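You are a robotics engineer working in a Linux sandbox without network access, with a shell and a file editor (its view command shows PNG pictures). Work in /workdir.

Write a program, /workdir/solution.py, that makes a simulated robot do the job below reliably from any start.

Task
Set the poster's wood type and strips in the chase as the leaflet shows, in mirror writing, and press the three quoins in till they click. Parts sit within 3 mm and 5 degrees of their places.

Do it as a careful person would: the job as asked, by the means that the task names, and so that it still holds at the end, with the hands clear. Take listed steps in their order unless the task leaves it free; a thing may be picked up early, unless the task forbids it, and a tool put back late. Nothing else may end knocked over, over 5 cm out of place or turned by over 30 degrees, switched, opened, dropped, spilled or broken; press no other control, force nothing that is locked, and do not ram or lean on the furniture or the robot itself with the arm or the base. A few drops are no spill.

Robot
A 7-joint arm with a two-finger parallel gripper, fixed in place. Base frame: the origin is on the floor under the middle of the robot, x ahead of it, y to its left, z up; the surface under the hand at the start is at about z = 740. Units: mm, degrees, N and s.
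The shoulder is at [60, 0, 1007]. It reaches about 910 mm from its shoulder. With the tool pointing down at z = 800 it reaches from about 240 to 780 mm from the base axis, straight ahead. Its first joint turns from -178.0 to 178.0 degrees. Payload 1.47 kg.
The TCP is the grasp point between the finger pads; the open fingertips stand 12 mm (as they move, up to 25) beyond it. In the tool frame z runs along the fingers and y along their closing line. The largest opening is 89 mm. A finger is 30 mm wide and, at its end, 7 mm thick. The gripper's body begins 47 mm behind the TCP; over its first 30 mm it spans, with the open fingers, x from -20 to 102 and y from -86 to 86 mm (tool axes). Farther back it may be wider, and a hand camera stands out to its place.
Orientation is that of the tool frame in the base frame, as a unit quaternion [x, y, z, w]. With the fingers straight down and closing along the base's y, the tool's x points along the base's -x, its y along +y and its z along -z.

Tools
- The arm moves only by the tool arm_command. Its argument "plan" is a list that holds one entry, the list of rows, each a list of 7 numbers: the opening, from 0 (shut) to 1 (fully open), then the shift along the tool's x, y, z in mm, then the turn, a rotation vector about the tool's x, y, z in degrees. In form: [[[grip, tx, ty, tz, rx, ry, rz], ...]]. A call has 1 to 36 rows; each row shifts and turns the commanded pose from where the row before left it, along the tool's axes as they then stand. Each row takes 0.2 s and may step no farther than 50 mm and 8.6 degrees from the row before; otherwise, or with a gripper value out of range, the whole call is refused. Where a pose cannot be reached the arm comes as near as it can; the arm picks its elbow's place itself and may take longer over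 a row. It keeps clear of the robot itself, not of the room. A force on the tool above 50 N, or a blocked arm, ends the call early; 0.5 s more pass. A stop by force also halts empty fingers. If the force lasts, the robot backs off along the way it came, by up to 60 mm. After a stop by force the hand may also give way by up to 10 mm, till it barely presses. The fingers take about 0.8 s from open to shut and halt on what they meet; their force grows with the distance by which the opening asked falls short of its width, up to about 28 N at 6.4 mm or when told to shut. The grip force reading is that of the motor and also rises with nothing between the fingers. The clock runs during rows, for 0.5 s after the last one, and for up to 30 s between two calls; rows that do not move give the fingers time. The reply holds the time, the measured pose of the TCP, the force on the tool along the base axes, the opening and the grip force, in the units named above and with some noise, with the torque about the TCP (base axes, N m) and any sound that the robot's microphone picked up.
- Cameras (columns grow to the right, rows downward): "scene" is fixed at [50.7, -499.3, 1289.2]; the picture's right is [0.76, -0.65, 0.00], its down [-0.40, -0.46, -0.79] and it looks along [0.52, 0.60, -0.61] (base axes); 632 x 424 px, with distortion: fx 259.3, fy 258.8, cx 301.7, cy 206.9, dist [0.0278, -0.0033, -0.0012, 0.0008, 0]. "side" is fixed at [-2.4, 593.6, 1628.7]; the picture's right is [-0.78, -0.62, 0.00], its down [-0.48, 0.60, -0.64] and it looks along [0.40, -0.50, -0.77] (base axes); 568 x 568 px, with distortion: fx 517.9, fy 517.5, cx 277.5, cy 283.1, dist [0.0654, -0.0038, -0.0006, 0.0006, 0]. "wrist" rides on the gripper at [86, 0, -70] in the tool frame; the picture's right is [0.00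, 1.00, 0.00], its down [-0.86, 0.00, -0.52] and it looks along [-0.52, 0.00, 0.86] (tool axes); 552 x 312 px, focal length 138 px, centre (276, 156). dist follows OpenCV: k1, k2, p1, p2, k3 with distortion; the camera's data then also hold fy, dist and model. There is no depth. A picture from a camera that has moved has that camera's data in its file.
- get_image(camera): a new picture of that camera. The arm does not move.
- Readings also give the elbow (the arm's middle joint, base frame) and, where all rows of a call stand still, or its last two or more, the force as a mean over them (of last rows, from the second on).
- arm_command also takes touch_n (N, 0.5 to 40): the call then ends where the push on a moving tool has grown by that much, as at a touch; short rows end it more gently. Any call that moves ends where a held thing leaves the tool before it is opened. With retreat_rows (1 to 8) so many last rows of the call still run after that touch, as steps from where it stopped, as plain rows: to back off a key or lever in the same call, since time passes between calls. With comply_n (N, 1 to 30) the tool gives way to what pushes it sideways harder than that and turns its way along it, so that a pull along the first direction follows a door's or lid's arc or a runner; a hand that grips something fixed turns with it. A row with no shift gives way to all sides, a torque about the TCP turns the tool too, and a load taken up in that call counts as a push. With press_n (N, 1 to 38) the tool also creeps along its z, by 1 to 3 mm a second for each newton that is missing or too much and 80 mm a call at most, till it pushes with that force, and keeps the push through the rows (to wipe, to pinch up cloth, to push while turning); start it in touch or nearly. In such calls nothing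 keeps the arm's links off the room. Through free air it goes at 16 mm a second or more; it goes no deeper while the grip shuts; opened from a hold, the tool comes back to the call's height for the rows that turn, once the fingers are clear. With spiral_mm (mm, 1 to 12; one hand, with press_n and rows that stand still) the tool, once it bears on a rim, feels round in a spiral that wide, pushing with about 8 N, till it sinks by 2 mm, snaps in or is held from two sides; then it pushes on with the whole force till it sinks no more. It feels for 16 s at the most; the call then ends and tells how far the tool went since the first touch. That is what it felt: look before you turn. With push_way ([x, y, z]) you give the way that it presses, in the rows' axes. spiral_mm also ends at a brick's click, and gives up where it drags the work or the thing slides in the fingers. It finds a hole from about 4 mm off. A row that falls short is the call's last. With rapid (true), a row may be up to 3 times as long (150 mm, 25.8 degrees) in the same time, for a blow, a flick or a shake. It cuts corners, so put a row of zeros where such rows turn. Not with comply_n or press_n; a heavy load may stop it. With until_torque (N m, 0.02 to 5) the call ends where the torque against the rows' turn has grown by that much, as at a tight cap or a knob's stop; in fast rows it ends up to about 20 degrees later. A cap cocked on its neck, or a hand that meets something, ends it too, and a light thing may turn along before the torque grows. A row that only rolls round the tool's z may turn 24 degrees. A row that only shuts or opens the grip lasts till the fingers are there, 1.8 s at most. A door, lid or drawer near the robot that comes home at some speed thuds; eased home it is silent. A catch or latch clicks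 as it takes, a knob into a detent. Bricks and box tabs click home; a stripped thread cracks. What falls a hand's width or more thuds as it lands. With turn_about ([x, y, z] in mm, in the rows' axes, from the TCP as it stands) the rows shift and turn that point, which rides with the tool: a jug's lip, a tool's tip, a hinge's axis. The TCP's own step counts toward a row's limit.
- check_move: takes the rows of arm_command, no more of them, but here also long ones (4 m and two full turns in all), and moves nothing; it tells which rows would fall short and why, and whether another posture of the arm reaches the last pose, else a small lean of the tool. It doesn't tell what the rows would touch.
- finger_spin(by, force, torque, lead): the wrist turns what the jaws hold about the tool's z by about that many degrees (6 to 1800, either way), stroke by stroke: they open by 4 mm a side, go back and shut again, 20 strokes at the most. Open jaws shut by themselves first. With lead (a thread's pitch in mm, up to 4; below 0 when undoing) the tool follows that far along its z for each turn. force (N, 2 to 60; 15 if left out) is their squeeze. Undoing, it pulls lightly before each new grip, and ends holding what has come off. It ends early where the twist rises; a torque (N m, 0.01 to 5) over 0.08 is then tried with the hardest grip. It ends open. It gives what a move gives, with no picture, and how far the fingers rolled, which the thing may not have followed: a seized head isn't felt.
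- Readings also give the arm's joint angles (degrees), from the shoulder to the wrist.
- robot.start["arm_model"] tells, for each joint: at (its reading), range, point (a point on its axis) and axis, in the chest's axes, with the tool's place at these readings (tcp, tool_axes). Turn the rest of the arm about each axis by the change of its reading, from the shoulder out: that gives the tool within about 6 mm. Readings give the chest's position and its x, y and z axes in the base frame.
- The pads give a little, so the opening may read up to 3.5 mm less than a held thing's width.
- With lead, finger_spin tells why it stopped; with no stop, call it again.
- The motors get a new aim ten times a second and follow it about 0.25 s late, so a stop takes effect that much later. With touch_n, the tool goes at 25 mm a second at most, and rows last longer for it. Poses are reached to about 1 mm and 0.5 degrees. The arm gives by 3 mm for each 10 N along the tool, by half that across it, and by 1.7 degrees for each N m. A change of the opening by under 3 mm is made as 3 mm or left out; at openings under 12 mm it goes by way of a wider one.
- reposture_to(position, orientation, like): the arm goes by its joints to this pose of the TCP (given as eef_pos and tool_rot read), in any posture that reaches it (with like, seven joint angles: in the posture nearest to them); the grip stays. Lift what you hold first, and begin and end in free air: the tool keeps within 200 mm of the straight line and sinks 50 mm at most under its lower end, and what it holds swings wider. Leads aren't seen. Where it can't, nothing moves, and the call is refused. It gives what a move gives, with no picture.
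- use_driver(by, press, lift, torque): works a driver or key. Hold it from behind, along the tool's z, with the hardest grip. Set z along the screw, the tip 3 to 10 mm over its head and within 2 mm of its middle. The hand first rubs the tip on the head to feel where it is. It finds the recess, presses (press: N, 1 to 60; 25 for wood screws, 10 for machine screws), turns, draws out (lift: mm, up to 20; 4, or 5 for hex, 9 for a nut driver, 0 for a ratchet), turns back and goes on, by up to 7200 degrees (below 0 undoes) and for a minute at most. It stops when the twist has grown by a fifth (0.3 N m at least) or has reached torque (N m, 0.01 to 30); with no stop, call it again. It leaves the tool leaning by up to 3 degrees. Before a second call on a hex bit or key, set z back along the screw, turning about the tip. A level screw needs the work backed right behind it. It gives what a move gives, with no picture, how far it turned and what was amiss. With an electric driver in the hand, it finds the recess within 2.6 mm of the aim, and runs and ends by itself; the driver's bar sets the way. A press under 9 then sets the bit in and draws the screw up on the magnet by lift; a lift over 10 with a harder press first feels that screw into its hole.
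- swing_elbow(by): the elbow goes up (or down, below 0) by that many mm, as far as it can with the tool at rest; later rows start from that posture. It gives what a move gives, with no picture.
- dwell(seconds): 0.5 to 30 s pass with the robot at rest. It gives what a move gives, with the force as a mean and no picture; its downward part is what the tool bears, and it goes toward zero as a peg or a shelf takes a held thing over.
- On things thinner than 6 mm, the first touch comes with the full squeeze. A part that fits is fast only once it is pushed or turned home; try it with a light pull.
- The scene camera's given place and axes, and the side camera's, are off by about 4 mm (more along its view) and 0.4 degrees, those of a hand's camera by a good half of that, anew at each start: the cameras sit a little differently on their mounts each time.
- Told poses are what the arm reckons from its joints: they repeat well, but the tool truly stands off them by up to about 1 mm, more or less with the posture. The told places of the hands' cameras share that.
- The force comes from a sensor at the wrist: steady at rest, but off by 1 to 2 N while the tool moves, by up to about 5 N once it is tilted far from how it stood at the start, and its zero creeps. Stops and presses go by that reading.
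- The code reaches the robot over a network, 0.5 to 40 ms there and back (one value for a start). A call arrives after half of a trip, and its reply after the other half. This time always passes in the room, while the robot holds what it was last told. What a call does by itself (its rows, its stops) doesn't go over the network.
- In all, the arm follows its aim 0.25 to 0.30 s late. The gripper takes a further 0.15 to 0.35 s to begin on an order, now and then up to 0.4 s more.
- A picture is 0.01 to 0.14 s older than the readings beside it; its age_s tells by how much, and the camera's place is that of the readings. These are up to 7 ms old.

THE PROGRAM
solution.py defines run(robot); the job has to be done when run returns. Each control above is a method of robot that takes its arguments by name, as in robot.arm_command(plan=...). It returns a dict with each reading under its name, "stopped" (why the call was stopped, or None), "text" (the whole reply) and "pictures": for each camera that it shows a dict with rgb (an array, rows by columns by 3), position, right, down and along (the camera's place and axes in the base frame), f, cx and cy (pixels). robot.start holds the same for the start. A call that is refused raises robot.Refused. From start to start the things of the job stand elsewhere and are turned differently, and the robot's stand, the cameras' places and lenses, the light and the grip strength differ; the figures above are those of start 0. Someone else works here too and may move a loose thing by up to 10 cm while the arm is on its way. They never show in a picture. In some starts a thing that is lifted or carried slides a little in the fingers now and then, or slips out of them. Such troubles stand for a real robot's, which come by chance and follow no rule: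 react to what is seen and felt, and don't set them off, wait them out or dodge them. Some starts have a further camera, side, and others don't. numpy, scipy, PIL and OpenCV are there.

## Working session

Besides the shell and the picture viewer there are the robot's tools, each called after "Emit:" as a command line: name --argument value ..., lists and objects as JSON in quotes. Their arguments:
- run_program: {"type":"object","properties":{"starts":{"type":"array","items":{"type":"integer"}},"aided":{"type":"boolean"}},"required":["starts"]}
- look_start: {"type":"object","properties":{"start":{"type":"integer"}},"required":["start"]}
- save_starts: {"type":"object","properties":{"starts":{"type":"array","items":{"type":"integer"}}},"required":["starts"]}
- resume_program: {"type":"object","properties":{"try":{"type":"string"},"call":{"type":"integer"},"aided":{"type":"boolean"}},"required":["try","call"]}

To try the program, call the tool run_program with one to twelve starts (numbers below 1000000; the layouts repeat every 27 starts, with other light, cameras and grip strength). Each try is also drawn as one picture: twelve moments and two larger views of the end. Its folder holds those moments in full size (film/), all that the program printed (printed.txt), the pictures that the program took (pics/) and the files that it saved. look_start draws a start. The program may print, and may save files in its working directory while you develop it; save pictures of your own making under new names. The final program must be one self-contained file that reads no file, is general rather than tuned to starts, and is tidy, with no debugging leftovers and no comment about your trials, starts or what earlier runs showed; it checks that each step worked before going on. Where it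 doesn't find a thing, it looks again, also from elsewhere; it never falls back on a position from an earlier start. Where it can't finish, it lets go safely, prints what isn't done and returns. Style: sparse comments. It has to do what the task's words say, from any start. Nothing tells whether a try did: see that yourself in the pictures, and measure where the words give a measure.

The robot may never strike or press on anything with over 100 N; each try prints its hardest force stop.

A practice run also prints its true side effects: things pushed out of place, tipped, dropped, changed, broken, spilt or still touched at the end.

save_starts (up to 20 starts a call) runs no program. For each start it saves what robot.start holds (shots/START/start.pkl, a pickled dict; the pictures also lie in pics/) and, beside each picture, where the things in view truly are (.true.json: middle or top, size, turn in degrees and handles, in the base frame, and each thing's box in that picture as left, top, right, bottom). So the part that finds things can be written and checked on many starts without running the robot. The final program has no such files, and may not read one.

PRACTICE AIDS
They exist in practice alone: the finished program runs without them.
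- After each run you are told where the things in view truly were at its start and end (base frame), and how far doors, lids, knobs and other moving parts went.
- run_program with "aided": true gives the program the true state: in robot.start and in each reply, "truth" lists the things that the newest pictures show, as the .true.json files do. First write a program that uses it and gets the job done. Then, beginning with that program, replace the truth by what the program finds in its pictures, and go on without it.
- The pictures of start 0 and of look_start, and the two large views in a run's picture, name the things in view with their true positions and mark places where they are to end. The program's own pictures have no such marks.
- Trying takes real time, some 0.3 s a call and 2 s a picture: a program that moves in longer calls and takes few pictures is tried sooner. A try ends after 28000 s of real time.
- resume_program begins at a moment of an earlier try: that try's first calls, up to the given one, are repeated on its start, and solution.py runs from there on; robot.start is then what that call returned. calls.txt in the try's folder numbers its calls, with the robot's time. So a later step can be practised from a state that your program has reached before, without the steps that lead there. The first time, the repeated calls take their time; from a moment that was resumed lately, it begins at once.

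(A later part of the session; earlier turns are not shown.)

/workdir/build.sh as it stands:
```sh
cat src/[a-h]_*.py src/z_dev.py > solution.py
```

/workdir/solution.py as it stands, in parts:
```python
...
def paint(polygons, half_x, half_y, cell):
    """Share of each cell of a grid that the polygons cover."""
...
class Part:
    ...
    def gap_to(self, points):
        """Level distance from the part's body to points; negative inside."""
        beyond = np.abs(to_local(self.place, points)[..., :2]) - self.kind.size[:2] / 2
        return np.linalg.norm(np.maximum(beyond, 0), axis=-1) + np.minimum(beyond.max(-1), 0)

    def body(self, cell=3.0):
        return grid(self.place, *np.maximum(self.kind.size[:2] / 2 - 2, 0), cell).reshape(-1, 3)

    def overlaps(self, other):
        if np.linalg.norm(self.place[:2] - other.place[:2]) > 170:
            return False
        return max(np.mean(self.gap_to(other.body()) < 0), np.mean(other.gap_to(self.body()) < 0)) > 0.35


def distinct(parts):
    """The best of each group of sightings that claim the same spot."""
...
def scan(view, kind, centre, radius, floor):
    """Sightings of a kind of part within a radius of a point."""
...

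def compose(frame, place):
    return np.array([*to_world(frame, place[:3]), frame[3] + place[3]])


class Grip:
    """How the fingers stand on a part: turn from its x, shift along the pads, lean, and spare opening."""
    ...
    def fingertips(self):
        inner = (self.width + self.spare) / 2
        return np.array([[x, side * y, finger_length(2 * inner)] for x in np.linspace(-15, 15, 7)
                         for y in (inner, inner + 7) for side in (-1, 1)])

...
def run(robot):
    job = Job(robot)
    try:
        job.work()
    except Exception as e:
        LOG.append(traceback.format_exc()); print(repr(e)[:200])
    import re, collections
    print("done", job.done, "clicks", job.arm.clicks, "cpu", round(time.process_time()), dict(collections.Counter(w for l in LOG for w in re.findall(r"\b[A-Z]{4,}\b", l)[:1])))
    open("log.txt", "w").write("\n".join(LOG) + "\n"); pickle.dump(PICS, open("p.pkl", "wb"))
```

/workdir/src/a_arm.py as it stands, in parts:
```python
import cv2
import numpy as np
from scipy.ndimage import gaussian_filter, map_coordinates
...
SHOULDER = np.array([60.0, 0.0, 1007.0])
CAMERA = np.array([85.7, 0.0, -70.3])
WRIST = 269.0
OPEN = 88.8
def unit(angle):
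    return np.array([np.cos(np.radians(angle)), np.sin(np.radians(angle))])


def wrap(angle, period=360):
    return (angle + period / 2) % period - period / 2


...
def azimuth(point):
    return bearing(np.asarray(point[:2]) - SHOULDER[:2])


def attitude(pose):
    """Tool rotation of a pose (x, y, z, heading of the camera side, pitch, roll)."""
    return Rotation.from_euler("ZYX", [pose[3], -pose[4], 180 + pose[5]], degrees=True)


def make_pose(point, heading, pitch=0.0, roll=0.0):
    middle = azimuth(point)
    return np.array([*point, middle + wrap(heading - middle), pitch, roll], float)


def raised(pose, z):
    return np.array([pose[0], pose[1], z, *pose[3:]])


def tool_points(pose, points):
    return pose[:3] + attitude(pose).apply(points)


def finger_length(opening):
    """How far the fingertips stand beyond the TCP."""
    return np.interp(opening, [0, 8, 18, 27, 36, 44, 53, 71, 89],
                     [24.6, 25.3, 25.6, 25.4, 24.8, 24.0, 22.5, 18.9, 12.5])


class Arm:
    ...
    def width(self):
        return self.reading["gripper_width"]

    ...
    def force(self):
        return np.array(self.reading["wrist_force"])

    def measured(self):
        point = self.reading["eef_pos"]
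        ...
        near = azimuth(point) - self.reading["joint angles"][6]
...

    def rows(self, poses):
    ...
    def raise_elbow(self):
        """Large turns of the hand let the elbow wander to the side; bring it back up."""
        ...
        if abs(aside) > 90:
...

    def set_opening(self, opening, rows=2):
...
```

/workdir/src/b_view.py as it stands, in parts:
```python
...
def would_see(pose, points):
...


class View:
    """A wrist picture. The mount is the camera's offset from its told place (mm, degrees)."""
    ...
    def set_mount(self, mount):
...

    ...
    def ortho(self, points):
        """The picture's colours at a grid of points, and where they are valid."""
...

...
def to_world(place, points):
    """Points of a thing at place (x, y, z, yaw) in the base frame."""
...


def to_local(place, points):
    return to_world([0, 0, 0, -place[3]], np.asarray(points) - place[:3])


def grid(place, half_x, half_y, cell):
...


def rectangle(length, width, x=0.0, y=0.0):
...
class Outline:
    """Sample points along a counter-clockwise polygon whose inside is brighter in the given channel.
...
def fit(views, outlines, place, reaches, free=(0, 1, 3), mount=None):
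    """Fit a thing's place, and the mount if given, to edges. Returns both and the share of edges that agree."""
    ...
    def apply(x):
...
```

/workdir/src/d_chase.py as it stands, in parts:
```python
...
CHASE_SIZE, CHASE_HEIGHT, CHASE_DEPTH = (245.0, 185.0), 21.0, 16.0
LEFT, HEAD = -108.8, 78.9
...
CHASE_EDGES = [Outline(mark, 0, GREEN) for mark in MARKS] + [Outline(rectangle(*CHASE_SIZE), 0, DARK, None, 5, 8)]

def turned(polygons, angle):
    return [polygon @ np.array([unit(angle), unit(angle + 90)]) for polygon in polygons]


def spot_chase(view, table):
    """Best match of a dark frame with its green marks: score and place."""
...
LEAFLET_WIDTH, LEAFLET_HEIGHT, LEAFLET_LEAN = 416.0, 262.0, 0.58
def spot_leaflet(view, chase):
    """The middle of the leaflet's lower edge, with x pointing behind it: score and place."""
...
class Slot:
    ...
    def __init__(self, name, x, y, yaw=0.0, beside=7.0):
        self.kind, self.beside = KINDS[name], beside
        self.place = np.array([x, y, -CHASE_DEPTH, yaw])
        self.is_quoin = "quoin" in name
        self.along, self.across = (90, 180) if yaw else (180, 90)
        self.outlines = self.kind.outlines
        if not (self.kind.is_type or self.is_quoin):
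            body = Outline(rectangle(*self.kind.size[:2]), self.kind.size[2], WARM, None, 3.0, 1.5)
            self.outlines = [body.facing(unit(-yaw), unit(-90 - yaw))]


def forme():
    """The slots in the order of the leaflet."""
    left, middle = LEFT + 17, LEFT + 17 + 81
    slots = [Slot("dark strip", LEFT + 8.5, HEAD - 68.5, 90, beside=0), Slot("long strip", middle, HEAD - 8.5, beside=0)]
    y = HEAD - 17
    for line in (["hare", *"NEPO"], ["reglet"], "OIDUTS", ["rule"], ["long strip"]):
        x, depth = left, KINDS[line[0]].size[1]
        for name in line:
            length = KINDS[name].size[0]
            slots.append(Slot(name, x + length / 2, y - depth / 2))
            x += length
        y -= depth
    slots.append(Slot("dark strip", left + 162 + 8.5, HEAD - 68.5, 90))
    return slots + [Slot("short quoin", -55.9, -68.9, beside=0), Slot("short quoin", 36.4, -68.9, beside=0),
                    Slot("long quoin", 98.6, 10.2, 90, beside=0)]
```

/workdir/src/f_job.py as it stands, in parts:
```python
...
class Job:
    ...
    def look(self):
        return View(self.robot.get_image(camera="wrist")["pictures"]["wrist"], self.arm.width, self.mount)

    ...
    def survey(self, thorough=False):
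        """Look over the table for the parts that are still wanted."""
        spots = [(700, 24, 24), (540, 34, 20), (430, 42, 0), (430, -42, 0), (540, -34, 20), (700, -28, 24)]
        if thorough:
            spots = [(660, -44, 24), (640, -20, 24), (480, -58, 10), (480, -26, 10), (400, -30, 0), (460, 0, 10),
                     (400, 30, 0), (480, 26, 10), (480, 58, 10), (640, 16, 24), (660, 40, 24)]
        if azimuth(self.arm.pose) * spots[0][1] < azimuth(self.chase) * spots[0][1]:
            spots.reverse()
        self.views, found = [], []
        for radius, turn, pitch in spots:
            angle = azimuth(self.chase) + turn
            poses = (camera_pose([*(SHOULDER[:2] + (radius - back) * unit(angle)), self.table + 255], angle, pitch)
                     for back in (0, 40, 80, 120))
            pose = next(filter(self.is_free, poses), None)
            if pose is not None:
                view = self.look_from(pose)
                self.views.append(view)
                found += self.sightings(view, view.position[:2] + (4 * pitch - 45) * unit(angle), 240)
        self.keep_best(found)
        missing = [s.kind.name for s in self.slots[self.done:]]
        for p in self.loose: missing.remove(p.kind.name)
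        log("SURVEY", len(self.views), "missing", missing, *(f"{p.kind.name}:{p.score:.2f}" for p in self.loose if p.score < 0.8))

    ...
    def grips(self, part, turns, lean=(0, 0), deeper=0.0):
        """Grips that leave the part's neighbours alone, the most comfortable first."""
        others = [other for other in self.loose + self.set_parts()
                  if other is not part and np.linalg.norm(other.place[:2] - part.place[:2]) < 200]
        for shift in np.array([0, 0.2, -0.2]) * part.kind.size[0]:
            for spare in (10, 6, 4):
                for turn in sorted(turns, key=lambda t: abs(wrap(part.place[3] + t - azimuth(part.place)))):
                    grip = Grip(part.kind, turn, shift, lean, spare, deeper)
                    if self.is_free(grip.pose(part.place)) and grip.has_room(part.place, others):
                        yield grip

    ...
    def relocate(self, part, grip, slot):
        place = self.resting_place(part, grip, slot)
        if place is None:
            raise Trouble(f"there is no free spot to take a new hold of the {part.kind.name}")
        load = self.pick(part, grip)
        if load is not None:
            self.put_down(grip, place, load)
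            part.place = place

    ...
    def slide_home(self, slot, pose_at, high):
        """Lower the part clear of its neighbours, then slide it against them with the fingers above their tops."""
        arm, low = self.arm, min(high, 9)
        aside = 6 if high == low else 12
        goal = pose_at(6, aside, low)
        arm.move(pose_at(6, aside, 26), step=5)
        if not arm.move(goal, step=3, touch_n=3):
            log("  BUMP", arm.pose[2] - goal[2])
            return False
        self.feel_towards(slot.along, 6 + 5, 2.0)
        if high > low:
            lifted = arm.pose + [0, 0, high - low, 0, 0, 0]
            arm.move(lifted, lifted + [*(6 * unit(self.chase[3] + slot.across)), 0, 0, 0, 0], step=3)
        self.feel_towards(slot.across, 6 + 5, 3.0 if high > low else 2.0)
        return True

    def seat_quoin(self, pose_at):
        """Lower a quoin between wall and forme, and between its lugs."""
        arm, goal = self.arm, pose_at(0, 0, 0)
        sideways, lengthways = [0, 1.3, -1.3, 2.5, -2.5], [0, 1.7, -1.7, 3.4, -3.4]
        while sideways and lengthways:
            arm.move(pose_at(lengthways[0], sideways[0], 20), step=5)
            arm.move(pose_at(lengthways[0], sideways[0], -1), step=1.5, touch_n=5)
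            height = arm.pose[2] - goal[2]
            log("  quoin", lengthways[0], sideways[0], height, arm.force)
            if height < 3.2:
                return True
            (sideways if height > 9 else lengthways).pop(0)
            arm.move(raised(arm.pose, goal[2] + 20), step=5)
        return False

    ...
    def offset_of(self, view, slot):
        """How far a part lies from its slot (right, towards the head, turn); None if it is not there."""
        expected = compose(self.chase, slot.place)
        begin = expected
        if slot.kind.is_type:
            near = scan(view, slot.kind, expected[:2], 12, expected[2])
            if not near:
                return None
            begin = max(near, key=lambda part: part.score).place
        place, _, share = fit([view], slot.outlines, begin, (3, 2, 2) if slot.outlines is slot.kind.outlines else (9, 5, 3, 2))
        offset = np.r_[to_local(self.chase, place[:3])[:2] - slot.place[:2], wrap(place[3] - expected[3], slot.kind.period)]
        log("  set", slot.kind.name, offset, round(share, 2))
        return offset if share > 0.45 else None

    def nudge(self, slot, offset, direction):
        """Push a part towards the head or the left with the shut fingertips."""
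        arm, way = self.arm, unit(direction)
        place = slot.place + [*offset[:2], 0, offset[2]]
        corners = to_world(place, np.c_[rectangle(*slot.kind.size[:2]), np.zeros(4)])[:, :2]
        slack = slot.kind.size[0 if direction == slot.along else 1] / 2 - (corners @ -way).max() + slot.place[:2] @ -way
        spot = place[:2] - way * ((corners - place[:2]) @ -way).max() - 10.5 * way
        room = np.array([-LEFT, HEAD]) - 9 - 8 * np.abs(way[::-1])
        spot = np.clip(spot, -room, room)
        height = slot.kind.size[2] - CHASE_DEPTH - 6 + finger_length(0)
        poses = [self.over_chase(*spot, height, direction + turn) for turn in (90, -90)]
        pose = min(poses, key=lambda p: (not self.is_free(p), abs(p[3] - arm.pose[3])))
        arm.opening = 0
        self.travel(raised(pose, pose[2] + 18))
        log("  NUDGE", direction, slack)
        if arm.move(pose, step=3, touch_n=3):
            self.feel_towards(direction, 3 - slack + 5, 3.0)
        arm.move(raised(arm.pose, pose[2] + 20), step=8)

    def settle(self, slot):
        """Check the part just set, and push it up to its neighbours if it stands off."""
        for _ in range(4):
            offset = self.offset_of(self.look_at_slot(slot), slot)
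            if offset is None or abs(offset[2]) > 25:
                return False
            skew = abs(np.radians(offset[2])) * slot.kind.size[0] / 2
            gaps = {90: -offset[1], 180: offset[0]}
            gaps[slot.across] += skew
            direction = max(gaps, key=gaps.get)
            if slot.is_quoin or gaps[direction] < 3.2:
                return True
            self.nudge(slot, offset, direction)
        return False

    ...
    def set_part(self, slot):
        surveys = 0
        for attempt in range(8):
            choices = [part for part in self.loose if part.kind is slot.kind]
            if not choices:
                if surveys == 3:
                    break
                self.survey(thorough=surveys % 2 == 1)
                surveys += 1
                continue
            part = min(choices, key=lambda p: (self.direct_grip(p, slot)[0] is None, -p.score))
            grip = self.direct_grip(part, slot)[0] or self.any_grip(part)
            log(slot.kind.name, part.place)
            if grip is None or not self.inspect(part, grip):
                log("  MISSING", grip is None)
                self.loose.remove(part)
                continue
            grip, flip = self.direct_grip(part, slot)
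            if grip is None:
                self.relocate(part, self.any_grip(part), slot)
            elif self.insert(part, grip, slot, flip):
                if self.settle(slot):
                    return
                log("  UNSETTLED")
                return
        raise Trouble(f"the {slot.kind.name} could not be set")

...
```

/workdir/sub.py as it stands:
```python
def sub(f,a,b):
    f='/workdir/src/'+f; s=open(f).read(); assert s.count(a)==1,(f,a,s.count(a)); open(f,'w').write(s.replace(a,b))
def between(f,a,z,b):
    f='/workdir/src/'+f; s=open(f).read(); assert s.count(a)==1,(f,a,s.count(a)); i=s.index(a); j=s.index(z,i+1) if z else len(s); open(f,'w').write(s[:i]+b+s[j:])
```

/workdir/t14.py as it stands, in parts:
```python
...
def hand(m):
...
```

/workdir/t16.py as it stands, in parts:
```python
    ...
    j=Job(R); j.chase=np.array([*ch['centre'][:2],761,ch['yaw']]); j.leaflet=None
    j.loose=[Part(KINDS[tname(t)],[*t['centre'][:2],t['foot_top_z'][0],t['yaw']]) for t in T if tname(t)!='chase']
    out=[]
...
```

```bash
cd /workdir && python3 - <<'E'
import sys; sys.path.insert(0,'/workdir')
from sub import *
sub('a_arm.py','import cv2\n','from itertools import islice\nfrom types import SimpleNamespace\n\nimport cv2\n')
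sub('b_view.py','''def to_local(place, points):''','''def compose(frame, place):
    return np.array([*to_world(frame, place[:3]), frame[3] + place[3]])


def to_local(place, points):''')
sub('d_chase.py','''def turned(polygons, angle):''','''def walls(chase):
    return [Part(SimpleNamespace(size=np.array([length, 14.0]), top=CHASE_HEIGHT),
                 compose(chase, [side * x, side * y, -CHASE_HEIGHT, yaw]))
            for length, x, y, yaw in ((245, 0, 85.7, 0), (185, 115.6, 0, 90)) for side in (-1, 1)]


def turned(polygons, angle):''')
sub('d_chase.py','''        self.outlines = self.kind.outlines
        if not (self.kind.is_type or self.is_quoin):
''','''        self.is_strip = not (self.kind.is_type or self.is_quoin)
        self.clicked = False
        self.outlines = self.kind.outlines
        if self.is_strip:
''')
E
cat > src/e_plan.py <<'E'


HAND = np.array([[x, side * y, z] for side in (-1, 1) for x, y, z in [
    (15, 52, 12), (-15, 52, 12), (20, 86, -47), (-20, 86, -47), (102, 50, -47), (110, 50, -90), (60, 55, -47),
    (40, 55, -150), (-55, 40, -150), (60, 45, -240), (-60, 45, -240), (60, 45, -320), (-60, 45, -320)]])
# A finger's section: distance from its pad, and from its tip.
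FINGER = [(0, 0), (7, 0), (0, 9), (7, 9), (14.5, 9), (0, 22), (7, 22), (14.5, 22)]
LEANS = sorted(((pitch, roll) for pitch in range(-15, 51, 5) for roll in range(-12, 13, 4)),
               key=lambda lean: abs(lean[0]) + 3 * abs(lean[1]))
# Where to grip, as a share of the part's length, and how much wider than the part to open.
STANCES = [(0, 10), (0, 5), (0.2, 10), (-0.2, 10), (0.2, 5), (-0.2, 5)]
TRAVEL = 80.0


def in_reach(pose):
    if abs(pose[3] - azimuth(pose)) > 167:
        return False
    fingers = attitude(pose).apply([0, 0, 1])
    wrist = pose[:3] - WRIST * fingers - SHOULDER
    along = wrist @ fingers
    across = np.linalg.norm(wrist - along * fingers)
    return np.hypot(across - 76, along) < 641 and across > 200


def leaflet_gap(leaflet, points):
    x, y, z = np.moveaxis(to_local(leaflet, points), -1, 0)
    front = (z * LEAFLET_LEAN - x) / np.hypot(1, LEAFLET_LEAN)
    return np.max([front, np.abs(y) - LEAFLET_WIDTH / 2, z - LEAFLET_HEIGHT, x - 200], 0).min()


def camera_pose(point, heading, pitch):
    """The pose that brings the wrist camera to a point."""
    return make_pose(point - attitude([0, 0, 0, heading, pitch, 0]).apply(CAMERA), heading, pitch)


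class Grip:
    """How the fingers stand on a part: turn from its x, shift along the pads, lean, and spare opening."""

    def __init__(self, kind, turn, shift=0.0, lean=(0, 0), spare=10.0):
        self.kind, self.turn, self.shift, self.lean, self.spare = kind, turn, shift, lean, spare
        self.width = kind.size[0 if turn % 180 else 1]
        self.depth = 4.8 if lean == (0, 0) and turn % 180 == 0 else 6.5
        inner = (self.width + spare) / 2
        self.fingers = np.array([[x, side * (inner + y), finger_length(2 * inner) - z]
                                 for x in np.linspace(-15, 15, 7) for y, z in FINGER for side in (-1, 1)])

    def pose(self, place):
        heading = place[3] + self.turn
        pose = make_pose([*(place[:2] + self.shift * unit(heading)), place[2] + self.kind.size[2] - self.depth],
                         heading, *self.lean)
        pose[:3] -= attitude(pose).apply([0, 0, finger_length(self.width)])
        pose[2] += max(place[2] + 1.5 - self.lowest(pose), 0)
        return pose

    def lowest(self, pose):
        return tool_points(pose, self.fingers)[:, 2].min()

    def has_room(self, place, others):
        points = tool_points(self.pose(place), self.fingers)
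        return not any(np.any((other.gap_to(points) < 1.5) & (points[:, 2] < other.place[2] + other.kind.top + 1.5))
                       for other in others)

    def holds(self, opening):
        return -4 < opening - self.width < (2.5 if self.lean[1] == 0 else 7)
E
git mv 2>/dev/null; rm src/f_job.py
cat > src/f_bench.py <<'E'


class Trouble(Exception):
    """The job cannot go on."""


class Lost(Exception):
    """A part is not where it was expected, or has left the fingers."""

    def __init__(self, part):
        self.part = part


class Bench:
    """Moves over the table and keeps track of what lies on it."""

    def __init__(self, robot):
        self.robot, self.arm = robot, Arm(robot)
        self.mount, self.camera_offsets = np.zeros(6), []
        self.table = 740.0
        self.chase = self.leaflet = self.area = None
        self.slots, self.done = forme(), 0
        self.loose, self.views = [], []
        self.held = None

    def move(self, *goals, **options):
        arrived = self.arm.move(*goals, **options)
        if self.held and not self.held.grip.holds(self.arm.width):
            log("  SLIP", self.arm.width, self.arm.pose)
            self.held.part.place[:3] = *self.arm.pose[:2], self.table + 4
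            raise Lost(self.held.part)
        return arrived

    def is_free(self, pose):
        points = tool_points(pose, np.vstack([HAND, self.held.corners]) if self.held else HAND)
        return in_reach(pose) and (self.leaflet is None or leaflet_gap(self.leaflet, points) > 8)

    def handiest(self, poses):
        return min(poses, key=lambda pose: (not self.is_free(pose), abs(pose[3] - self.arm.pose[3])))

    def route(self, goal):
        """Stops on a way to the goal that leads above the parts and round the leaflet."""
        start, end = (raised(pose, max(pose[2], self.table + TRAVEL)) for pose in (self.arm.pose, goal))
        away = np.r_[-unit(0 if self.leaflet is None else self.leaflet[3]), 0, 0, 0, 0]
        routes = [[start, start + first * away, end + last * away, end] for first, last in sorted(
            ((a, b) for a in range(0, 301, 50) for b in range(0, 301, 50)), key=sum)]

        def blocked(route):
            return sum(not self.is_free(a + (b - a) * t) for a, b in zip(route, route[1:])
                       for t in np.linspace(0, 1, 14 if (a != b).any() else 1))

        route = next((route for route in routes if not blocked(route)), None) or min(routes, key=blocked)
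        stops = [self.arm.pose, *route, goal]
        return [b for a, b in zip(stops, stops[1:]) if (a != b).any()] + [goal]

    def travel(self, goal):
        for _ in range(3):
            if self.move(*self.route(goal)):
                return
            log("  HALTED", self.arm.reading["stopped"], self.arm.pose, goal)
            self.move(raised(self.arm.pose, self.arm.pose[2] + 30), step=10)
            self.arm.raise_elbow()
        raise Trouble("the arm was stopped on its way")

    def look_from(self, pose):
        if not self.held:
            self.arm.opening = OPEN
        self.travel(pose)
        self.arm.raise_elbow()
        if not self.held and self.arm.width < OPEN - 3:
            self.arm.set_opening(OPEN)
        picture = self.robot.get_image(camera="wrist")["pictures"]["wrist"]
        # The camera's told place and the tool's differ by a steady offset; go by the tool's.
        self.camera_offsets.append(picture["position"] - tool_points(self.arm.measured(), CAMERA))
        return View(picture, picture["position"] - np.mean(self.camera_offsets, 0), self.arm.width, self.mount)

    def overlook(self, point, pitch, height=255):
        """A view from above a point, or from nearer by where the hand cannot get there."""
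        angle = azimuth(point)
        poses = (camera_pose([*(point[:2] - back * unit(angle)), self.table + height], angle, pitch)
                 for back in range(0, 201, 40))
        pose = next(filter(self.is_free, poses), None)
        return None if pose is None else self.look_from(pose)

    def over_chase(self, x, y, z, heading):
        return make_pose(to_world(self.chase, [x, y, z]), self.chase[3] + heading)

    def in_chase(self, place):
        return self.chase is not None and np.all(np.abs(to_local(self.chase, place[:3])[:2]) < (-LEFT, HEAD))

    def confirm_chase(self, guess):
        """Look for the chase from above a guess. Returns the view if it is there."""
        view = self.overlook(guess[:2] - 50 * unit(azimuth(guess)), 22, 270)
        place = None if view is None else spot_chase(view, self.table)[1]
        if place is not None:
            place, _, share = fit([view], CHASE_EDGES, place, (7, 5, 3, 2), free=(0, 1, 2, 3))
            if share > 0.4:
                self.chase = np.array([*place[:2], self.table + CHASE_HEIGHT, place[3]])
                return view
        return None

    def find_chase(self):
        high = []
        for angles, radius in (((5, 45), 360), ((25, -30, 80), 420)):
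            for angle in angles:
                point = [*(SHOULDER[:2] + radius * unit(angle)), self.table + 390]
                high.append(self.look_from(camera_pose(point, angle, 26)))
            for score, place in sorted((spot_chase(view, self.table) for view in high), key=lambda s: -s[0])[:2]:
                if place is not None:
                    self.find_leaflet(high, place)
                    view = self.confirm_chase(place)
                    if view:
                        return high, view
        raise Trouble("the chase was not found")

    def find_leaflet(self, views, chase):
        self.leaflet = max((spot_leaflet(view, chase) for view in views), key=lambda s: s[0])[1]
        if self.leaflet is None:
            raise Trouble("the leaflet was not found")

    def feel_floor(self):
        arm, heights = self.arm, []
        arm.opening = 0
        for x in (-25, 25):
            above = make_pose(to_world(self.chase, [x, 10, finger_length(0) - CHASE_DEPTH + 6]), azimuth(self.chase))
            if heights:
                arm.move(raised(arm.pose, above[2]), above)
            else:
                self.travel(above)
            if arm.move(raised(above, above[2] - 12), step=0.5, touch_n=2.5):
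                raise Trouble("the chase's floor was not felt")
            heights.append(arm.pose[2] - finger_length(0))
        arm.move(raised(arm.pose, arm.pose[2] + 30))
        self.chase[2] = np.mean(heights) + CHASE_DEPTH
        self.table = self.chase[2] - CHASE_HEIGHT

    def calibrate(self):
        """Find the chase and the leaflet, and how the camera really sits on the hand."""
        for _ in range(2):
            high, overview = self.find_chase()
            self.feel_floor()
            views = [overview]
            for turn, side, height in ((0, 55, 85), (-130, 0, 110), (0, -55, 120), (130, 0, 90)):
                point = self.chase[:2] + side * unit(self.leaflet[3] + 90)
                pose = make_pose([*point, self.chase[2] + height], azimuth(point) + turn)
                if self.is_free(pose):
                    views.append(self.look_from(pose))
            chase, mount, _ = fit(views[:1], CHASE_EDGES, self.chase, (4, 3), mount=self.mount)
            chase, mount, share = fit(views, CHASE_EDGES, chase, (7, 5, 4, 3, 2, 2), mount=mount)
            log("chase", chase, mount, share, "offset", np.mean(self.camera_offsets, 0))
            if share > 0.5:
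                self.chase, self.mount = chase, mount
                for view in high:
                    view.set_mount(mount)
                self.find_leaflet(high, chase)
                return
        raise Trouble("the chase's edges were not clear enough to go by")

    def look_at_chase(self, choose_pose):
        """A close view, in which the chase is measured anew."""
        for least in (0.45, 0.3, 0.25):
            view = self.look_from(choose_pose())
            place, _, share = fit([view], CHASE_EDGES, self.chase, (4, 3, 2))
            if share > least:
                self.chase = place
                return view
            log("  RECHASE", share)
            self.confirm_chase(self.chase)
        raise Trouble("the chase is no longer in sight")

    def set_parts(self):
        return [Part(slot.kind, compose(self.chase, slot.place), 2.0) for slot in self.slots[:self.done]]

    def obstacles(self, part):
        return [other for other in self.loose + self.set_parts() + walls(self.chase) if other is not part]

    def wanted(self):
        return [slot.kind for slot in self.slots[self.done:]]

    def note_parts(self, view, centre, radius, kinds, floor):
        """Add what a view shows to the loose parts, and keep the best sightings of each kind."""
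        found = [part for kind in dict.fromkeys(kinds) for part in scan(view, kind, centre, radius, floor)
                 if leaflet_gap(self.leaflet, part.place[:3] + [0, 0, kind.top]) > 0]
        known, self.loose = self.loose, []
        for part in distinct(self.set_parts() + known + found):
            if part.score < 2 and sum(other.kind is part.kind for other in self.loose) < self.wanted().count(part.kind):
                self.loose.append(part)

    def survey(self, thorough=False):
        """Look over the table for the parts that are still wanted."""
        spots = [(700, 24, 24), (540, 34, 20), (430, 42, 0), (420, 0, 0), (430, -42, 0), (540, -34, 20), (700, -28, 24)]
        if thorough:
            spots = [(660, -44, 24), (640, -20, 24), (480, -58, 10), (480, -26, 10), (380, -24, 0), (460, 0, 10),
                     (380, 24, 0), (480, 26, 10), (480, 58, 10), (640, 16, 24), (660, 40, 24)]
        if azimuth(self.arm.pose) * spots[0][1] < azimuth(self.chase) * spots[0][1]:
            spots.reverse()
        self.views = []
        for radius, turn, pitch in spots:
            way = unit(azimuth(self.chase) + turn)
            view = self.overlook(SHOULDER[:2] + radius * way, pitch)
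            if view:
                self.views.append(view)
                self.note_parts(view, view.position[:2] + (4 * pitch - 45) * way, 240, self.wanted(), self.table + 4)
        log_survey(self)

    def search(self, part):
        """Look afresh round the place where a part was last."""
        self.loose = [other for other in self.loose if other is not part]
        centre, before = part.place[:2], sum(other.kind is part.kind for other in self.loose)
        for inward in (50, -40, 140):
            view = self.overlook(centre - inward * unit(azimuth(centre)), 22, 235)
            if view is None:
                continue
            self.note_parts(view, centre, 170, self.wanted(), self.table + 4)
            if sum(other.kind is part.kind for other in self.loose) == before:
                self.note_parts(view, centre, 120, [part.kind], self.table + 24)
            if sum(other.kind is part.kind for other in self.loose) > before:
                break
        for other in self.loose:
            if other.kind is part.kind and other.overlaps(part):
                other.bumps = part.bumps
        log("  SEARCH", inward, [(o.place, round(o.score, 2)) for o in self.loose if o.kind is part.kind])

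    def floor_under(self, views, kind, place):
        """The chase's floor, a wooden tray's or the grey table, going by the part's height and the colour round it."""
        if self.in_chase(place):
            return self.chase[2] - CHASE_DEPTH
        ring = to_world(place, Outline(rectangle(*(kind.size[:2] + 16)), 0, None).points[None])
        colours = np.vstack([rgb[seen] for rgb, seen in (view.ortho(ring) for view in views)])
        on_grey = np.sum(colours[:, 2] > 0.65 * colours[:, 0]) > 0.3 * len(colours)
        return self.table + (4 if place[2] - self.table > (3.6 if on_grey else 0.2) else 0)

    def measure(self, views, part):
        """The part's place by its edges in two views, and the share of them that agree."""
        place, _, share = fit(views, part.kind.outlines, part.place, (4, 3, 2), free=(0, 1, 2, 3))
        floor = self.floor_under(views, part.kind, place)
        log("  z", part.kind.name, round(place[2] - floor, 1), round(floor - self.table), round(share, 2))
        if place[2] - floor < 4.5:
            place, _, share = fit(views, part.kind.outlines, [*place[:2], floor, place[3]], (3, 2))
        return place, share

    def inspect(self, part, pose):
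        """Measure a part and its nearest neighbours from two views above a pose."""
        back = 22 if part.kind.size[0] > 100 else 62
        poses = [pose + [*(-aside * unit(pose[3])), up, 0, 0, 0] for aside, up in (
            (0, 58), (back, 36), (back / 2, 36), (50, 70), (-25, 90), (80, 90), (0, 95), (40, 130), (80, 150))]
        poses = sorted(filter(self.is_free, poses), key=lambda p: not would_see(p, part.corners(part.kind.top, 7)))
        views = [self.look_from(pose) for pose in poses[:2]]
        near = [seen for view in views for seen in scan(view, part.kind, part.place[:2], 16, part.place[2])]
        if not near:
            raise Lost(part)
        seen = max(near, key=lambda p: p.score)
        place, share = self.measure(views, seen)
        place[3] = part.place[3] + wrap(place[3] - part.place[3], part.kind.period)
        log("  seen", place, round(seen.score, 2), round(share, 2), place - part.place)
        part.place = place
        if share < 0.4 or seen.score < 0.68 or any(part.overlaps(other) for other in self.set_parts()):
            raise Lost(part)
        for other in self.loose:
            if other is not part and other.gap_to(part.body()).min() < 26:
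                place, share = self.measure(views, other)
                if share > 0.6 and np.linalg.norm(place[:3] - other.place[:3]) < 8:
                    other.place = place
E
cat > src/g_job.py <<'E'


class Job(Bench):
    """Sets the forme."""

    def grips(self, part, turns, lean=(0, 0), alone=False):
        """Grips that leave the part's neighbours alone, the most comfortable first."""
        others = [] if alone else [other for other in self.obstacles(part) if other.gap_to(part.body(8)).min() < 60]
        for shift, spare in STANCES[part.bumps:]:
            for turn in sorted(turns, key=lambda t: abs(wrap(part.place[3] + t - azimuth(part.place)))):
                grip = Grip(part.kind, turn, shift * part.kind.size[0], lean, spare)
                if self.is_free(grip.pose(part.place)) and grip.has_room(part.place, others):
                    yield grip

    def direct_grip(self, part, slot):
        """A grip with which the part can go straight to its slot, and the slot's half turn for it."""
        for grip in self.grips(part, (0, 180)):
            poses = {flip: grip.pose(compose(self.chase, slot.place + [0, 0, 0, flip]))
                     for flip in range(0, 360, part.kind.period)}
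            flips = [flip for flip, pose in poses.items() if self.is_free(pose)]
            if flips:
                return grip, min(flips, key=lambda flip: abs(poses[flip][3] - azimuth(poses[flip])))
        return None, 0

    def any_grip(self, part, alone=False):
        turns = (0, 180) if part.kind.size[0] > 60 else (0, 90, 180, 270)
        for lean in LEANS:
            if any(in_reach(Grip(part.kind, turn, shift * part.kind.size[0], lean).pose(part.place))
                   for turn in turns for shift in (-0.2, 0.2)):
                for grip in self.grips(part, turns, lean, alone):
                    return grip
        return None

    def resting_places(self, part, grip):
        """Flat, empty spots among the parts from which the part can go straight to its slot."""
        cell = 3.0
        slot = next(slot for slot in self.slots[self.done:] if slot.kind is part.kind)
        points = grid([*self.chase[:2], self.table + 4, 0], 480, 480, cell)
        rough = []
        for view in self.views:
            colours, valid = view.ortho(points)
            light = cv2.blur(np.log(colours + 20), (2, 2))
            rough.append(np.where(valid, cv2.morphologyEx(light, cv2.MORPH_GRADIENT, np.ones((3, 3))).max(2), 9))
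        spots = points[::4, ::4].reshape(-1, 3)
        allowed = self.area.find_simplex(spots[:, :2]) >= 0
        allowed &= np.linalg.norm(spots[:, :2] - SHOULDER[:2], axis=1) < 690
        size, options = part.kind.size[:2] + 30, []
        for yaw in range(0, 180, 15):
            footprint = np.uint8(paint(turned([rectangle(*size)], yaw), size.max() * 0.7, size.max() * 0.7, cell) > 0.5)
            scores = np.min([cv2.dilate(np.float32(r), footprint) for r in rough], 0)[::4, ::4].ravel()
            options += [(score, *spot, yaw + flip) for score, spot in zip(scores[allowed], spots[allowed])
                        for flip in (0, 180) if score < 0.4]
        others = self.obstacles(part)
        for score, *place in sorted(options):
            there = Part(part.kind, place)
            if (not self.in_chase(there.place) and self.is_free(grip.pose(there.place))
                    and all(other.gap_to(there.body()).min() > 20 for other in others)
                    and self.direct_grip(there, slot)[0]):
                log("  rest", there.place, round(score, 2))
                others.append(there)
                yield there.place

    def pick(self, part, grip):
        arm, pose = self.arm, grip.pose(part.place)
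        arm.opening = grip.width + grip.spare
        above = raised(pose, pose[2] + max(self.table + 32 - grip.lowest(pose), 12))
        self.travel(above)
        if arm.move(pose, step=4, touch_n=4) or arm.pose[2] < pose[2] + 2:
            arm.set_opening(0, 1)
            log("  grip", grip.turn, grip.shift, grip.lean, grip.spare, "w", arm.width, arm.measured() - pose)
            if grip.holds(arm.width):
                grip.shift += (arm.measured() - pose)[:2] @ unit(pose[3])
                corners = attitude(pose).inv().apply(part.corners() - pose[:3])
                self.held = SimpleNamespace(part=part, grip=grip, corners=corners)
                self.move(raised(arm.pose, pose[2] + 36), step=12)
                return
            log("  MISSED")
            arm.set_opening(max(arm.width + 4, grip.width + grip.spare))
        else:
            log("  TOUCHED", grip.turn, grip.shift, grip.lean, grip.spare, arm.pose - pose)
            part.bumps += 1
        arm.move(above)
        raise Lost(part)

    def let_go(self, spare):
        self.held = None
        self.arm.set_opening(self.arm.width + spare, 1)
        self.arm.move(raised(self.arm.pose, self.arm.pose[2] + 22), step=12)

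    def empty_hand(self):
        """Set down on the spot whatever is still between the fingers, and lift the hand clear."""
        arm = self.arm
        if self.held and arm.width > 3:
            arm.move(raised(arm.pose, self.table + finger_length(arm.width) + 6), step=3, touch_n=3)
            self.let_go(8)
        self.held = None
        arm.move(raised(arm.pose, max(arm.pose[2], self.table + TRAVEL)), step=12)

    def put_down(self, places):
        """Set the held part down at the first of the places where nothing is in the way."""
        part, grip = self.held.part, self.held.grip
        for place in places:
            pose = grip.pose(place)
            pose[5] /= 2
            self.travel(raised(pose, pose[2] + 28))
            self.move(raised(pose, pose[2] + 6), step=4, touch_n=3) and self.move(
                raised(pose, pose[2] - 8), step=1.2, touch_n=2.5)
            log("  DOWN", self.arm.pose - pose)
            if self.arm.pose[2] < pose[2] + 5:
                break
        part.place, part.bumps = place.copy(), 0
        self.let_go(10)

    def relocate(self, part, grip):
        places = list(islice(self.resting_places(part, grip), 3))
        if not places:
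            self.survey()
            if not any(True for _ in self.resting_places(part, grip)):
                raise Trouble(f"there is no free spot to take a new hold of the {part.kind.name}")
            return
        self.pick(part, grip)
        self.put_down(places)

    def hook_pose(self, part):
        """A pose with the fingertips on the floor behind a part's long side, or None."""
        heading = azimuth(part.place) + wrap(part.place[3] + 90 - azimuth(part.place), 180)
        for pitch in (35, 45, 55):
            behind = part.kind.size[1] / 2 + (part.kind.top - 3) * np.tan(np.radians(pitch)) + 5
            pose = make_pose(part.place[:3] + [*(behind * unit(heading)), 3], heading, pitch)
            pose[:3] -= attitude(pose).apply([-15, 0, finger_length(40)])
            if self.is_free(pose):
                return pose
        return None

    def draw_nearer(self, part):
        """Pull in a strip that lies crosswise and too far out to be gripped."""
        arm, pose = self.arm, self.hook_pose(part)
        way, begin = np.r_[-unit(pose[3]), 0, 0, 0, 0], part.place.copy()
        for pull in range(20, 121, 10):
            part.place = begin + pull * way[:4]
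            if self.any_grip(part, alone=True):
                break
        arm.opening = 40
        self.travel(raised(pose, pose[2] + 30))
        if arm.move(pose, step=3, touch_n=3) or arm.pose[2] < pose[2] + 5:
            arm.move(raised(arm.pose, max(arm.pose[2], pose[2]) + 1) + (pull + 20) * way, step=4, touch_n=4)
        log("  DRAWN", pull, arm.pose - pose)
        part.place = begin + max((arm.pose - pose) @ way - 5, 0) * way[:4]
        arm.move(arm.pose - 4 * way, raised(arm.pose - 4 * way, pose[2] + 30), step=10)

    def make_way(self, part):
        """Deal with a part that cannot go straight to its slot."""
        grip = self.any_grip(part)
        if grip:
            return self.relocate(part, grip)
        part.bumps = 0
        if not self.any_grip(part, alone=True) and self.hook_pose(part) is not None:
            return self.draw_nearer(part)
        gaps = {other: other.gap_to(part.body()).min() for other in self.loose if other is not part}
        for other in sorted(gaps, key=gaps.get):
            if gaps[other] < 26 and self.any_grip(other):
                log("  NEIGHBOUR", other.kind.name, gaps[other])
                self.inspect(other, self.any_grip(other).pose(other.place))
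                grip = self.any_grip(other)
                if grip:
                    return self.relocate(other, grip)
        raise Lost(part)

    def feel_towards(self, direction, distance, force):
        """Creep on till something resists, then ease off till the part bears no side load."""
        arm, way = self.arm, np.r_[unit(self.chase[3] + direction), 0, 0, 0, 0]
        f0, p0 = arm.force, arm.measured()  # dev
        if self.move(arm.pose + distance * way, step=0.5, touch_n=force):
            log("  NOFEEL")
            return
        touch = arm.measured()
        f1 = arm.force  # dev
        for _ in range(4):
            self.move(arm.pose - 0.6 * way)
            if (touch - arm.measured()) @ way > 0.4:
                break
        log("  feel", np.array([(touch - p0) @ way - distance + 10, (f1 - f0) @ way[:3], (arm.force - f0) @ way[:3], (touch - arm.measured()) @ way]), _ + 1)

    def slide_home(self, slot, pose_at):
        """Lower the part clear of its neighbours, then slide it against them with the fingers above their tops."""
        arm, high = self.arm, CHASE_DEPTH + slot.beside + 1.2 + self.held.grip.depth - slot.kind.size[2]
        low = min(high, 9)
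        for short, aside in ((6, 12 if high > low else 6), (15, 12)):
            self.move(pose_at(short, aside, 26), step=5)
            if self.move(pose_at(short, aside, low), step=3, touch_n=3):
                break
            log("  BUMP", arm.pose[2] - pose_at(short, aside, low)[2])
            self.move(raised(arm.pose, pose_at(0, 0, 28)[2]), step=5)
        else:
            return False
        self.feel_towards(slot.along, short + 10, 2.0)
        if aside > 6:
            lifted = arm.pose + [0, 0, high - low, 0, 0, 0]
            self.move(lifted, lifted + [*(6 * unit(self.chase[3] + slot.across)), 0, 0, 0, 0], step=3)
        self.feel_towards(slot.across, 6 + 10, 3.0 if high > low else 2.0)
        return True

    def seat_quoin(self, slot, pose_at):
        """Lower a quoin between wall and forme, and between its lugs."""
        arm, goal, clicks = self.arm, pose_at(0, 0, 0), self.arm.clicks
        sideways, lengthways = [0, 1.3, -1.3, 2.5, -2.5], [0, 1.7, -1.7, 3.4, -3.4, 5.1, -5.1]
        while sideways and lengthways:
            self.move(pose_at(lengthways[0], sideways[0], 20), step=5)
            self.move(pose_at(lengthways[0], sideways[0], -1), step=1.5, touch_n=5)
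            height = arm.pose[2] - goal[2]
            log("  quoin", lengthways[0], sideways[0], height, arm.force)
            if height < 3.2:
                slot.clicked = arm.clicks > clicks
                return True
            log("  RETRY")
            (sideways if height > 9 else lengthways).pop(0)
            self.move(raised(arm.pose, goal[2] + 20), step=5)
        return False

    def insert(self, part, grip, slot, flip):
        """Carry a part to its slot. False if it had to be put down elsewhere."""
        def pose_at(short, aside, height):
            offset = -short * unit(slot.along) - aside * unit(slot.across)
            return grip.pose(compose(self.chase, slot.place + [*offset, height, flip]))

        self.pick(part, grip)
        clearance = 0 if slot.is_quoin else 6
        self.look_at_chase(lambda: pose_at(clearance, clearance, 30))
        log_hand(self)
        if (self.seat_quoin if slot.is_quoin else self.slide_home)(slot, pose_at):
            part.place = compose(self.chase, slot.place + [0, 0, 0, flip])
            self.let_go(7)
            return True
        self.put_down([*islice(self.resting_places(part, grip), 2), part.place])
        return False

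    def offset_of(self, view, slot):
        """How far a part lies from its slot (right, towards the head, turn); None if it is not there."""
        expected = begin = compose(self.chase, slot.place)
        if slot.kind.is_type:
            near = scan(view, slot.kind, expected[:2], 20, expected[2])
            if not near:
                return None
            begin = max(near, key=lambda part: part.score).place
        place, _, share = fit([view], slot.outlines, begin, (9, 5, 3, 2) if slot.is_strip else (3, 2, 2))
        turn = wrap(place[3] - expected[3], slot.kind.period)
        log("  set", slot.kind.name, np.r_[to_local(self.chase, place[:3])[:2] - slot.place[:2], turn], round(share, 2))
        if share < 0.45 or abs(turn) > 25:
            return None
        return np.r_[to_local(self.chase, place[:3])[:2] - slot.place[:2], turn]

    def check_slot(self, slot):
        """The offset of the part in a slot, from a second view if the first does not show it."""
        for heights, shift in (((80, 95), 0), ((110, 125), 25)):
            spot = slot.place[:2] - shift * unit(slot.across)
            view = self.look_at_chase(lambda: self.handiest(
                [self.over_chase(*spot, height, slot.place[3] + turn) for height in heights for turn in (0, 180)]))
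            offset = self.offset_of(view, slot)
            if offset is not None:
                return offset
            log("  UNSEEN")
        return None

    def nudge(self, slot, offset, direction):
        """Push a part towards the head or the left with the shut fingertips."""
        arm, way = self.arm, unit(direction)
        part = Part(slot.kind, slot.place + [*offset[:2], 0, offset[2]])
        rear = ((part.corners() - part.place[:3])[:, :2] @ -way).max()
        room = np.array([-LEFT, HEAD]) - 9 - 8 * np.abs(way[::-1])
        spot = np.clip(part.place[:2] - (rear + 10.5) * way, -room, room)
        height = slot.kind.size[2] - CHASE_DEPTH - 6 + finger_length(0)
        pose = self.handiest([self.over_chase(*spot, height, direction + turn) for turn in (90, -90)])
        arm.opening = 0
        self.travel(raised(pose, pose[2] + 18))
        log("  NUDGE", direction)
        if arm.move(pose, step=3, touch_n=3):
            self.feel_towards(direction, 3 - offset[:2] @ way + 10, 3.0)
        arm.move(raised(arm.pose, pose[2] + 20), step=8)

    def settle(self, slot):
        """Check the part just set, and push it up to its neighbours if it stands off."""
        for nudges_left in (3, 2, 1, 0):
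            offset = self.check_slot(slot)
            if offset is None:
                return False
            if slot.is_quoin:
                return np.abs(offset).max() < 4
            # The parts that follow close small gaps, except along the side strips.
            gaps = {90: -offset[1], 180: offset[0]}
            gaps[slot.across] += abs(np.radians(offset[2])) * slot.kind.size[0] / 2 - 3.2
            gaps[slot.along] -= 2.3 if slot.along == 90 else 4.0
            direction = max(gaps, key=gaps.get)
            if gaps[direction] < (0 if nudges_left else 2):
                return True
            if nudges_left:
                self.nudge(slot, offset, direction)
        return False

    def choose(self, slot):
        """The loose part to take for a slot: one that lies in the chase, else the easiest."""
        for thorough in (False, True, False, None):
            choices = [part for part in self.loose if part.kind is slot.kind]
            if choices:
                return min(choices, key=lambda part: (
                    not self.in_chase(part.place), self.direct_grip(part, slot)[0] is None, -part.score))
            if thorough is not None:
                self.survey(thorough)
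        raise Trouble(f"the {slot.kind.name} was not found")

    def bring(self, part, slot):
        """One step towards having the part in its slot; True once it is there."""
        grip = self.direct_grip(part, slot)[0] or self.any_grip(part, alone=True)
        pose = self.hook_pose(part) if grip is None else grip.pose(part.place)
        log(slot.kind.name, part.place)
        if pose is None:
            raise Lost(part)
        self.inspect(part, pose)
        if np.linalg.norm((part.place - compose(self.chase, slot.place))[:3]) < 14 and self.settle(slot):
            return True
        grip, flip = self.direct_grip(part, slot)
        if grip is None:
            self.make_way(part)
            return False
        return self.insert(part, grip, slot, flip) and self.settle(slot)

    def fill(self, slot):
        for _ in range(12):
            part = self.choose(slot)
            try:
                if self.bring(part, slot):
                    self.loose = [other for other in self.loose if other is not part]
                    return
            except Lost as lost:
                log("  LOST", lost.part.kind.name)
                self.empty_hand()
                self.search(lost.part)
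        raise Trouble(f"the {slot.kind.name} could not be set")

    def press(self, slot):
        """Push on a quoin with the shut fingertips till it clicks, giving way to side loads."""
        arm, clicks = self.arm, self.arm.clicks
        top = compose(self.chase, slot.place + [0, 0, slot.kind.top + finger_length(0), 0])
        pose = self.handiest([make_pose(top[:3], top[3] + turn) for turn in (0, 180)])
        arm.opening = 0
        self.travel(raised(pose, pose[2] + 10))
        unloaded = arm.force
        arm.move(raised(pose, pose[2] - 3), step=1.5, touch_n=3)
        touch = arm.pose[2] - pose[2]  # dev
        while arm.clicks == clicks and arm.force[2] - unloaded[2] < 40 and arm.pose[2] > pose[2] - 22:
            arm.move(arm.pose + [*(0.25 * (arm.force - unloaded)[:2]), -1.5, 0, 0, 0], step=1)
        log("  press", touch, arm.clicks > clicks, arm.force - unloaded, arm.pose - pose)
        arm.move(raised(pose, pose[2] + 4), raised(pose, pose[2] + 15), step=6)
        slot.clicked = arm.clicks > clicks

    def lock_up(self):
        for slot in [slot for slot in self.slots if slot.is_quoin] * 3:
            if not slot.clicked:
                self.check_slot(slot)
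                self.press(slot)

    def faults(self):
        """What a last look shows to be amiss with the type and the quoins."""
        view = self.confirm_chase(self.chase)
        if view is None:
            return ["the chase could not be checked"]
        offsets = {slot: self.offset_of(view, slot) for slot in self.slots if slot.kind.is_type}
        return [f"the {slot.kind.name} is not seen in its place" for slot, offset in offsets.items()
                if offset is None or np.abs(offset - [1.3, -0.7, 0]).max() > 5]

    def work(self):
        self.calibrate()
        self.survey()
        if len(self.loose) < len(self.slots):
            self.survey(thorough=True)
        frame = to_world(self.chase, np.c_[rectangle(*CHASE_SIZE), np.zeros(4)])
        self.area = Delaunay([part.place[:2] for part in self.loose] + list(frame[:, :2]))
        for slot in self.slots:
            self.fill(slot)
            self.done += 1
        self.lock_up()
        return self.faults()

    def undone(self):
        left = [f"not set: {slot.kind.name}" for slot in self.slots[self.done:]]
        return left + [f"not clicked in: {slot.kind.name}" for slot in self.slots if slot.is_quoin and not slot.clicked]


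def run(robot):
    job = Job(robot)
    try:
        faults = job.work()
    except (Trouble, Lost, robot.Refused) as trouble:
        faults = [f"stopped: {trouble}"]
        job.empty_hand()
    print("; ".join(faults + job.undone()) or "The forme is set and the three quoins have clicked.")
E
cat > src/z_dev.py <<'E'


import pickle, traceback, time, re, collections
np.set_printoptions(precision=1, suppress=True, linewidth=200, sign=' ')
LOG, PICS, JOBS, CALLS, TRUTH = [], [], [], [0], [None]
def log(*a):
    LOG.append(f"[{len(PICS)}|{CALLS[0]}] " + " ".join(f"{x:.2f}" if isinstance(x, float) else str(x) for x in a))
def log_reading(arm):
    r = arm.reading
    if r.get("heard"): log("  heard" if r["heard"] == "snap" else "  NOISE", r["heard"])
    if r["stopped"] and "touch" not in r["stopped"][:60]: log("  STOP", r["stopped"], r["gripper_width"])
def log_survey(self):
    missing = [k.name for k in self.wanted()]
    for p in self.loose: missing.remove(p.kind.name)
    log("survey" if self.area is None and len(self.views) < 8 else "SURVEY", len(self.views), "missing", missing, *(f"{p.kind.name}:{p.score:.2f}" for p in self.loose if p.score < 0.8))
def log_hand(self):
    grip, pose, view = self.held.grip, self.arm.measured(), self.last_view
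    top = tool_points(pose, [-grip.shift, 0, finger_length(grip.width) - grip.depth])
    expected = np.array([*top[:2], top[2] - grip.kind.size[2], pose[3] - grip.turn])
    place, _, share = fit([view], grip.kind.outlines, expected, (4, 3, 2))
    PICS[-1].update(held=grip.kind.name, expected=expected)
    log("  hand", to_local([*expected[:3], pose[3]], place[:3])[:2], round(place[3] - expected[3], 1), round(share, 2), self.arm.width)
_look, _init = Bench.look_from, Bench.__init__
def look_from(self, pose):
    v = self.last_view = _look(self, pose)
    PICS.append(dict(rgb=v.rgb.astype(np.uint8), position=v.told, f=v.focal, cx=v.middle[0] + .5, cy=v.middle[1] + .5, w=self.arm.width, truth=TRUTH[0],
                     pose=self.arm.measured(), mount=self.mount.copy(), chase=self.chase, **dict(zip(("right", "down", "along"), v.told_axes.as_matrix().T))))
    return v
Bench.look_from = look_from
def init(self, robot):
    _init(self, robot); JOBS.append(self)
Bench.__init__ = init
class Spy:
    def __init__(self, robot): self.r, self.start, self.Refused = robot, robot.start, robot.Refused
    def __getattr__(self, name):
        def call(**kw):
            out = getattr(self.r, name)(**kw); CALLS[0] += 1
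            if name == "get_image": TRUTH[0] = out.get("truth")
            return out
        return call
def judge(job):
    T = TRUTH[0]
    if not T: return
    ch = [t for t in T if "chase" in t["name"]][0]; c = np.array([*ch["centre"][:2], 761, ch["yaw"]], float); c[3] += wrap(job.chase[3] - c[3]); rows = []
    for s in job.slots[:job.done]:
        key = {"hare": "hare cut", "long strip": "long furn", "dark strip": "dark furn"}.get(s.kind.name, f"letter {s.kind.name.lower()} ")
        c2 = [(np.r_[to_local(c, t["centre"])[:2] - s.place[:2], wrap(t["yaw"] - c[3] - s.place[3], s.kind.period), t["tilt"], t["foot_top_z"][0] - 745]) for t in T if key in t["name"]]
        if c2: rows.append(min(c2, key=lambda o: np.hypot(*o[:2]))); log("truth", s.kind.name, rows[-1])
    if rows: print(len(rows), "u v yaw tilt z min", np.min(rows, 0), "max", np.max(rows, 0))
_run = run
def run(robot):
    try:
        _run(Spy(robot))
        judge(JOBS[0])
    except Exception as e:
        LOG.append(traceback.format_exc()); print("CRASH", repr(e)[:200])
    job = JOBS[0]
    print("done", job.done, "clicks", job.arm.clicks, "cpu", round(time.process_time()), dict(collections.Counter(w for l in LOG for w in re.findall(r"\b[A-Z]{4,}\b", l)[:1])))
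    open("log.txt", "w").write("\n".join(LOG) + "\n"); pickle.dump(PICS, open("p.pkl", "wb"))
E
sh build.sh; python3 -m pyflakes solution.py 2>&1 | head; grep -h -m3 -i "stopped" runs/01*/printed.txt | head -3; grep -rh -m2 "stopped" runs/00[2-8]*/printed.txt | cut -c1-200 | head -5
```

```text
python3.13: No module named pyflakes
floor [  0.4   -0.09 769.5 ] [0.22 0.29 0.2 ] stopped in row 16: the force on the tool changed by as much as was asked; the commanded pose now lies on the row's line, as far along as the tool got
face [ -0.56  64.06 772.9 ] [-0.19 -0.06  0.  ] -359.9571168995369 stopped in row 4: the force on the tool changed by as much as was asked; the commanded pose now lies on the row's line, as far along as the tool got
face [  0.26  64.45 776.4 ] [-0.03 -0.22  0.  ] -360.0704957435918 stopped in row 4: the force on the tool changed by as much as was asked; the commanded pose now lies on the row's line, as far along as the tool got
dict_keys(['stopped', 'text', 'time_s', 'eef_pos', 'tool_rot', 'wrist_force', 'ft_torque', 'gripper_width', 'grasp_force', 'joint angles', 'elbow', 'chest position', 'chest axes', 'truth', 'pictures',
dict_keys(['stopped', 'text', 'taken', 'truth', 'pictures'])
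dict_keys(['stopped', 'text', 'taken', 'truth', 'pictures'])
[434.6  13.  752. ] [435.2, 13.0, 757.5] [  0.2   0.2 161.2] F [-0.3, -0.3, 0.2] w 88.8 0.3 stopped in row 20: the force on the tool changed by as much as was asked; the commanded pose now lies on the
[434.6  13.  752. ] [434.9, 12.9, 763.9] [ -0.2   0.  160.8] F [0.0, 0.1, 0.3] w 70.8 0.6 stopped in row 14: the force on the tool changed by as much as was asked; the commanded pose now lies on the r
```

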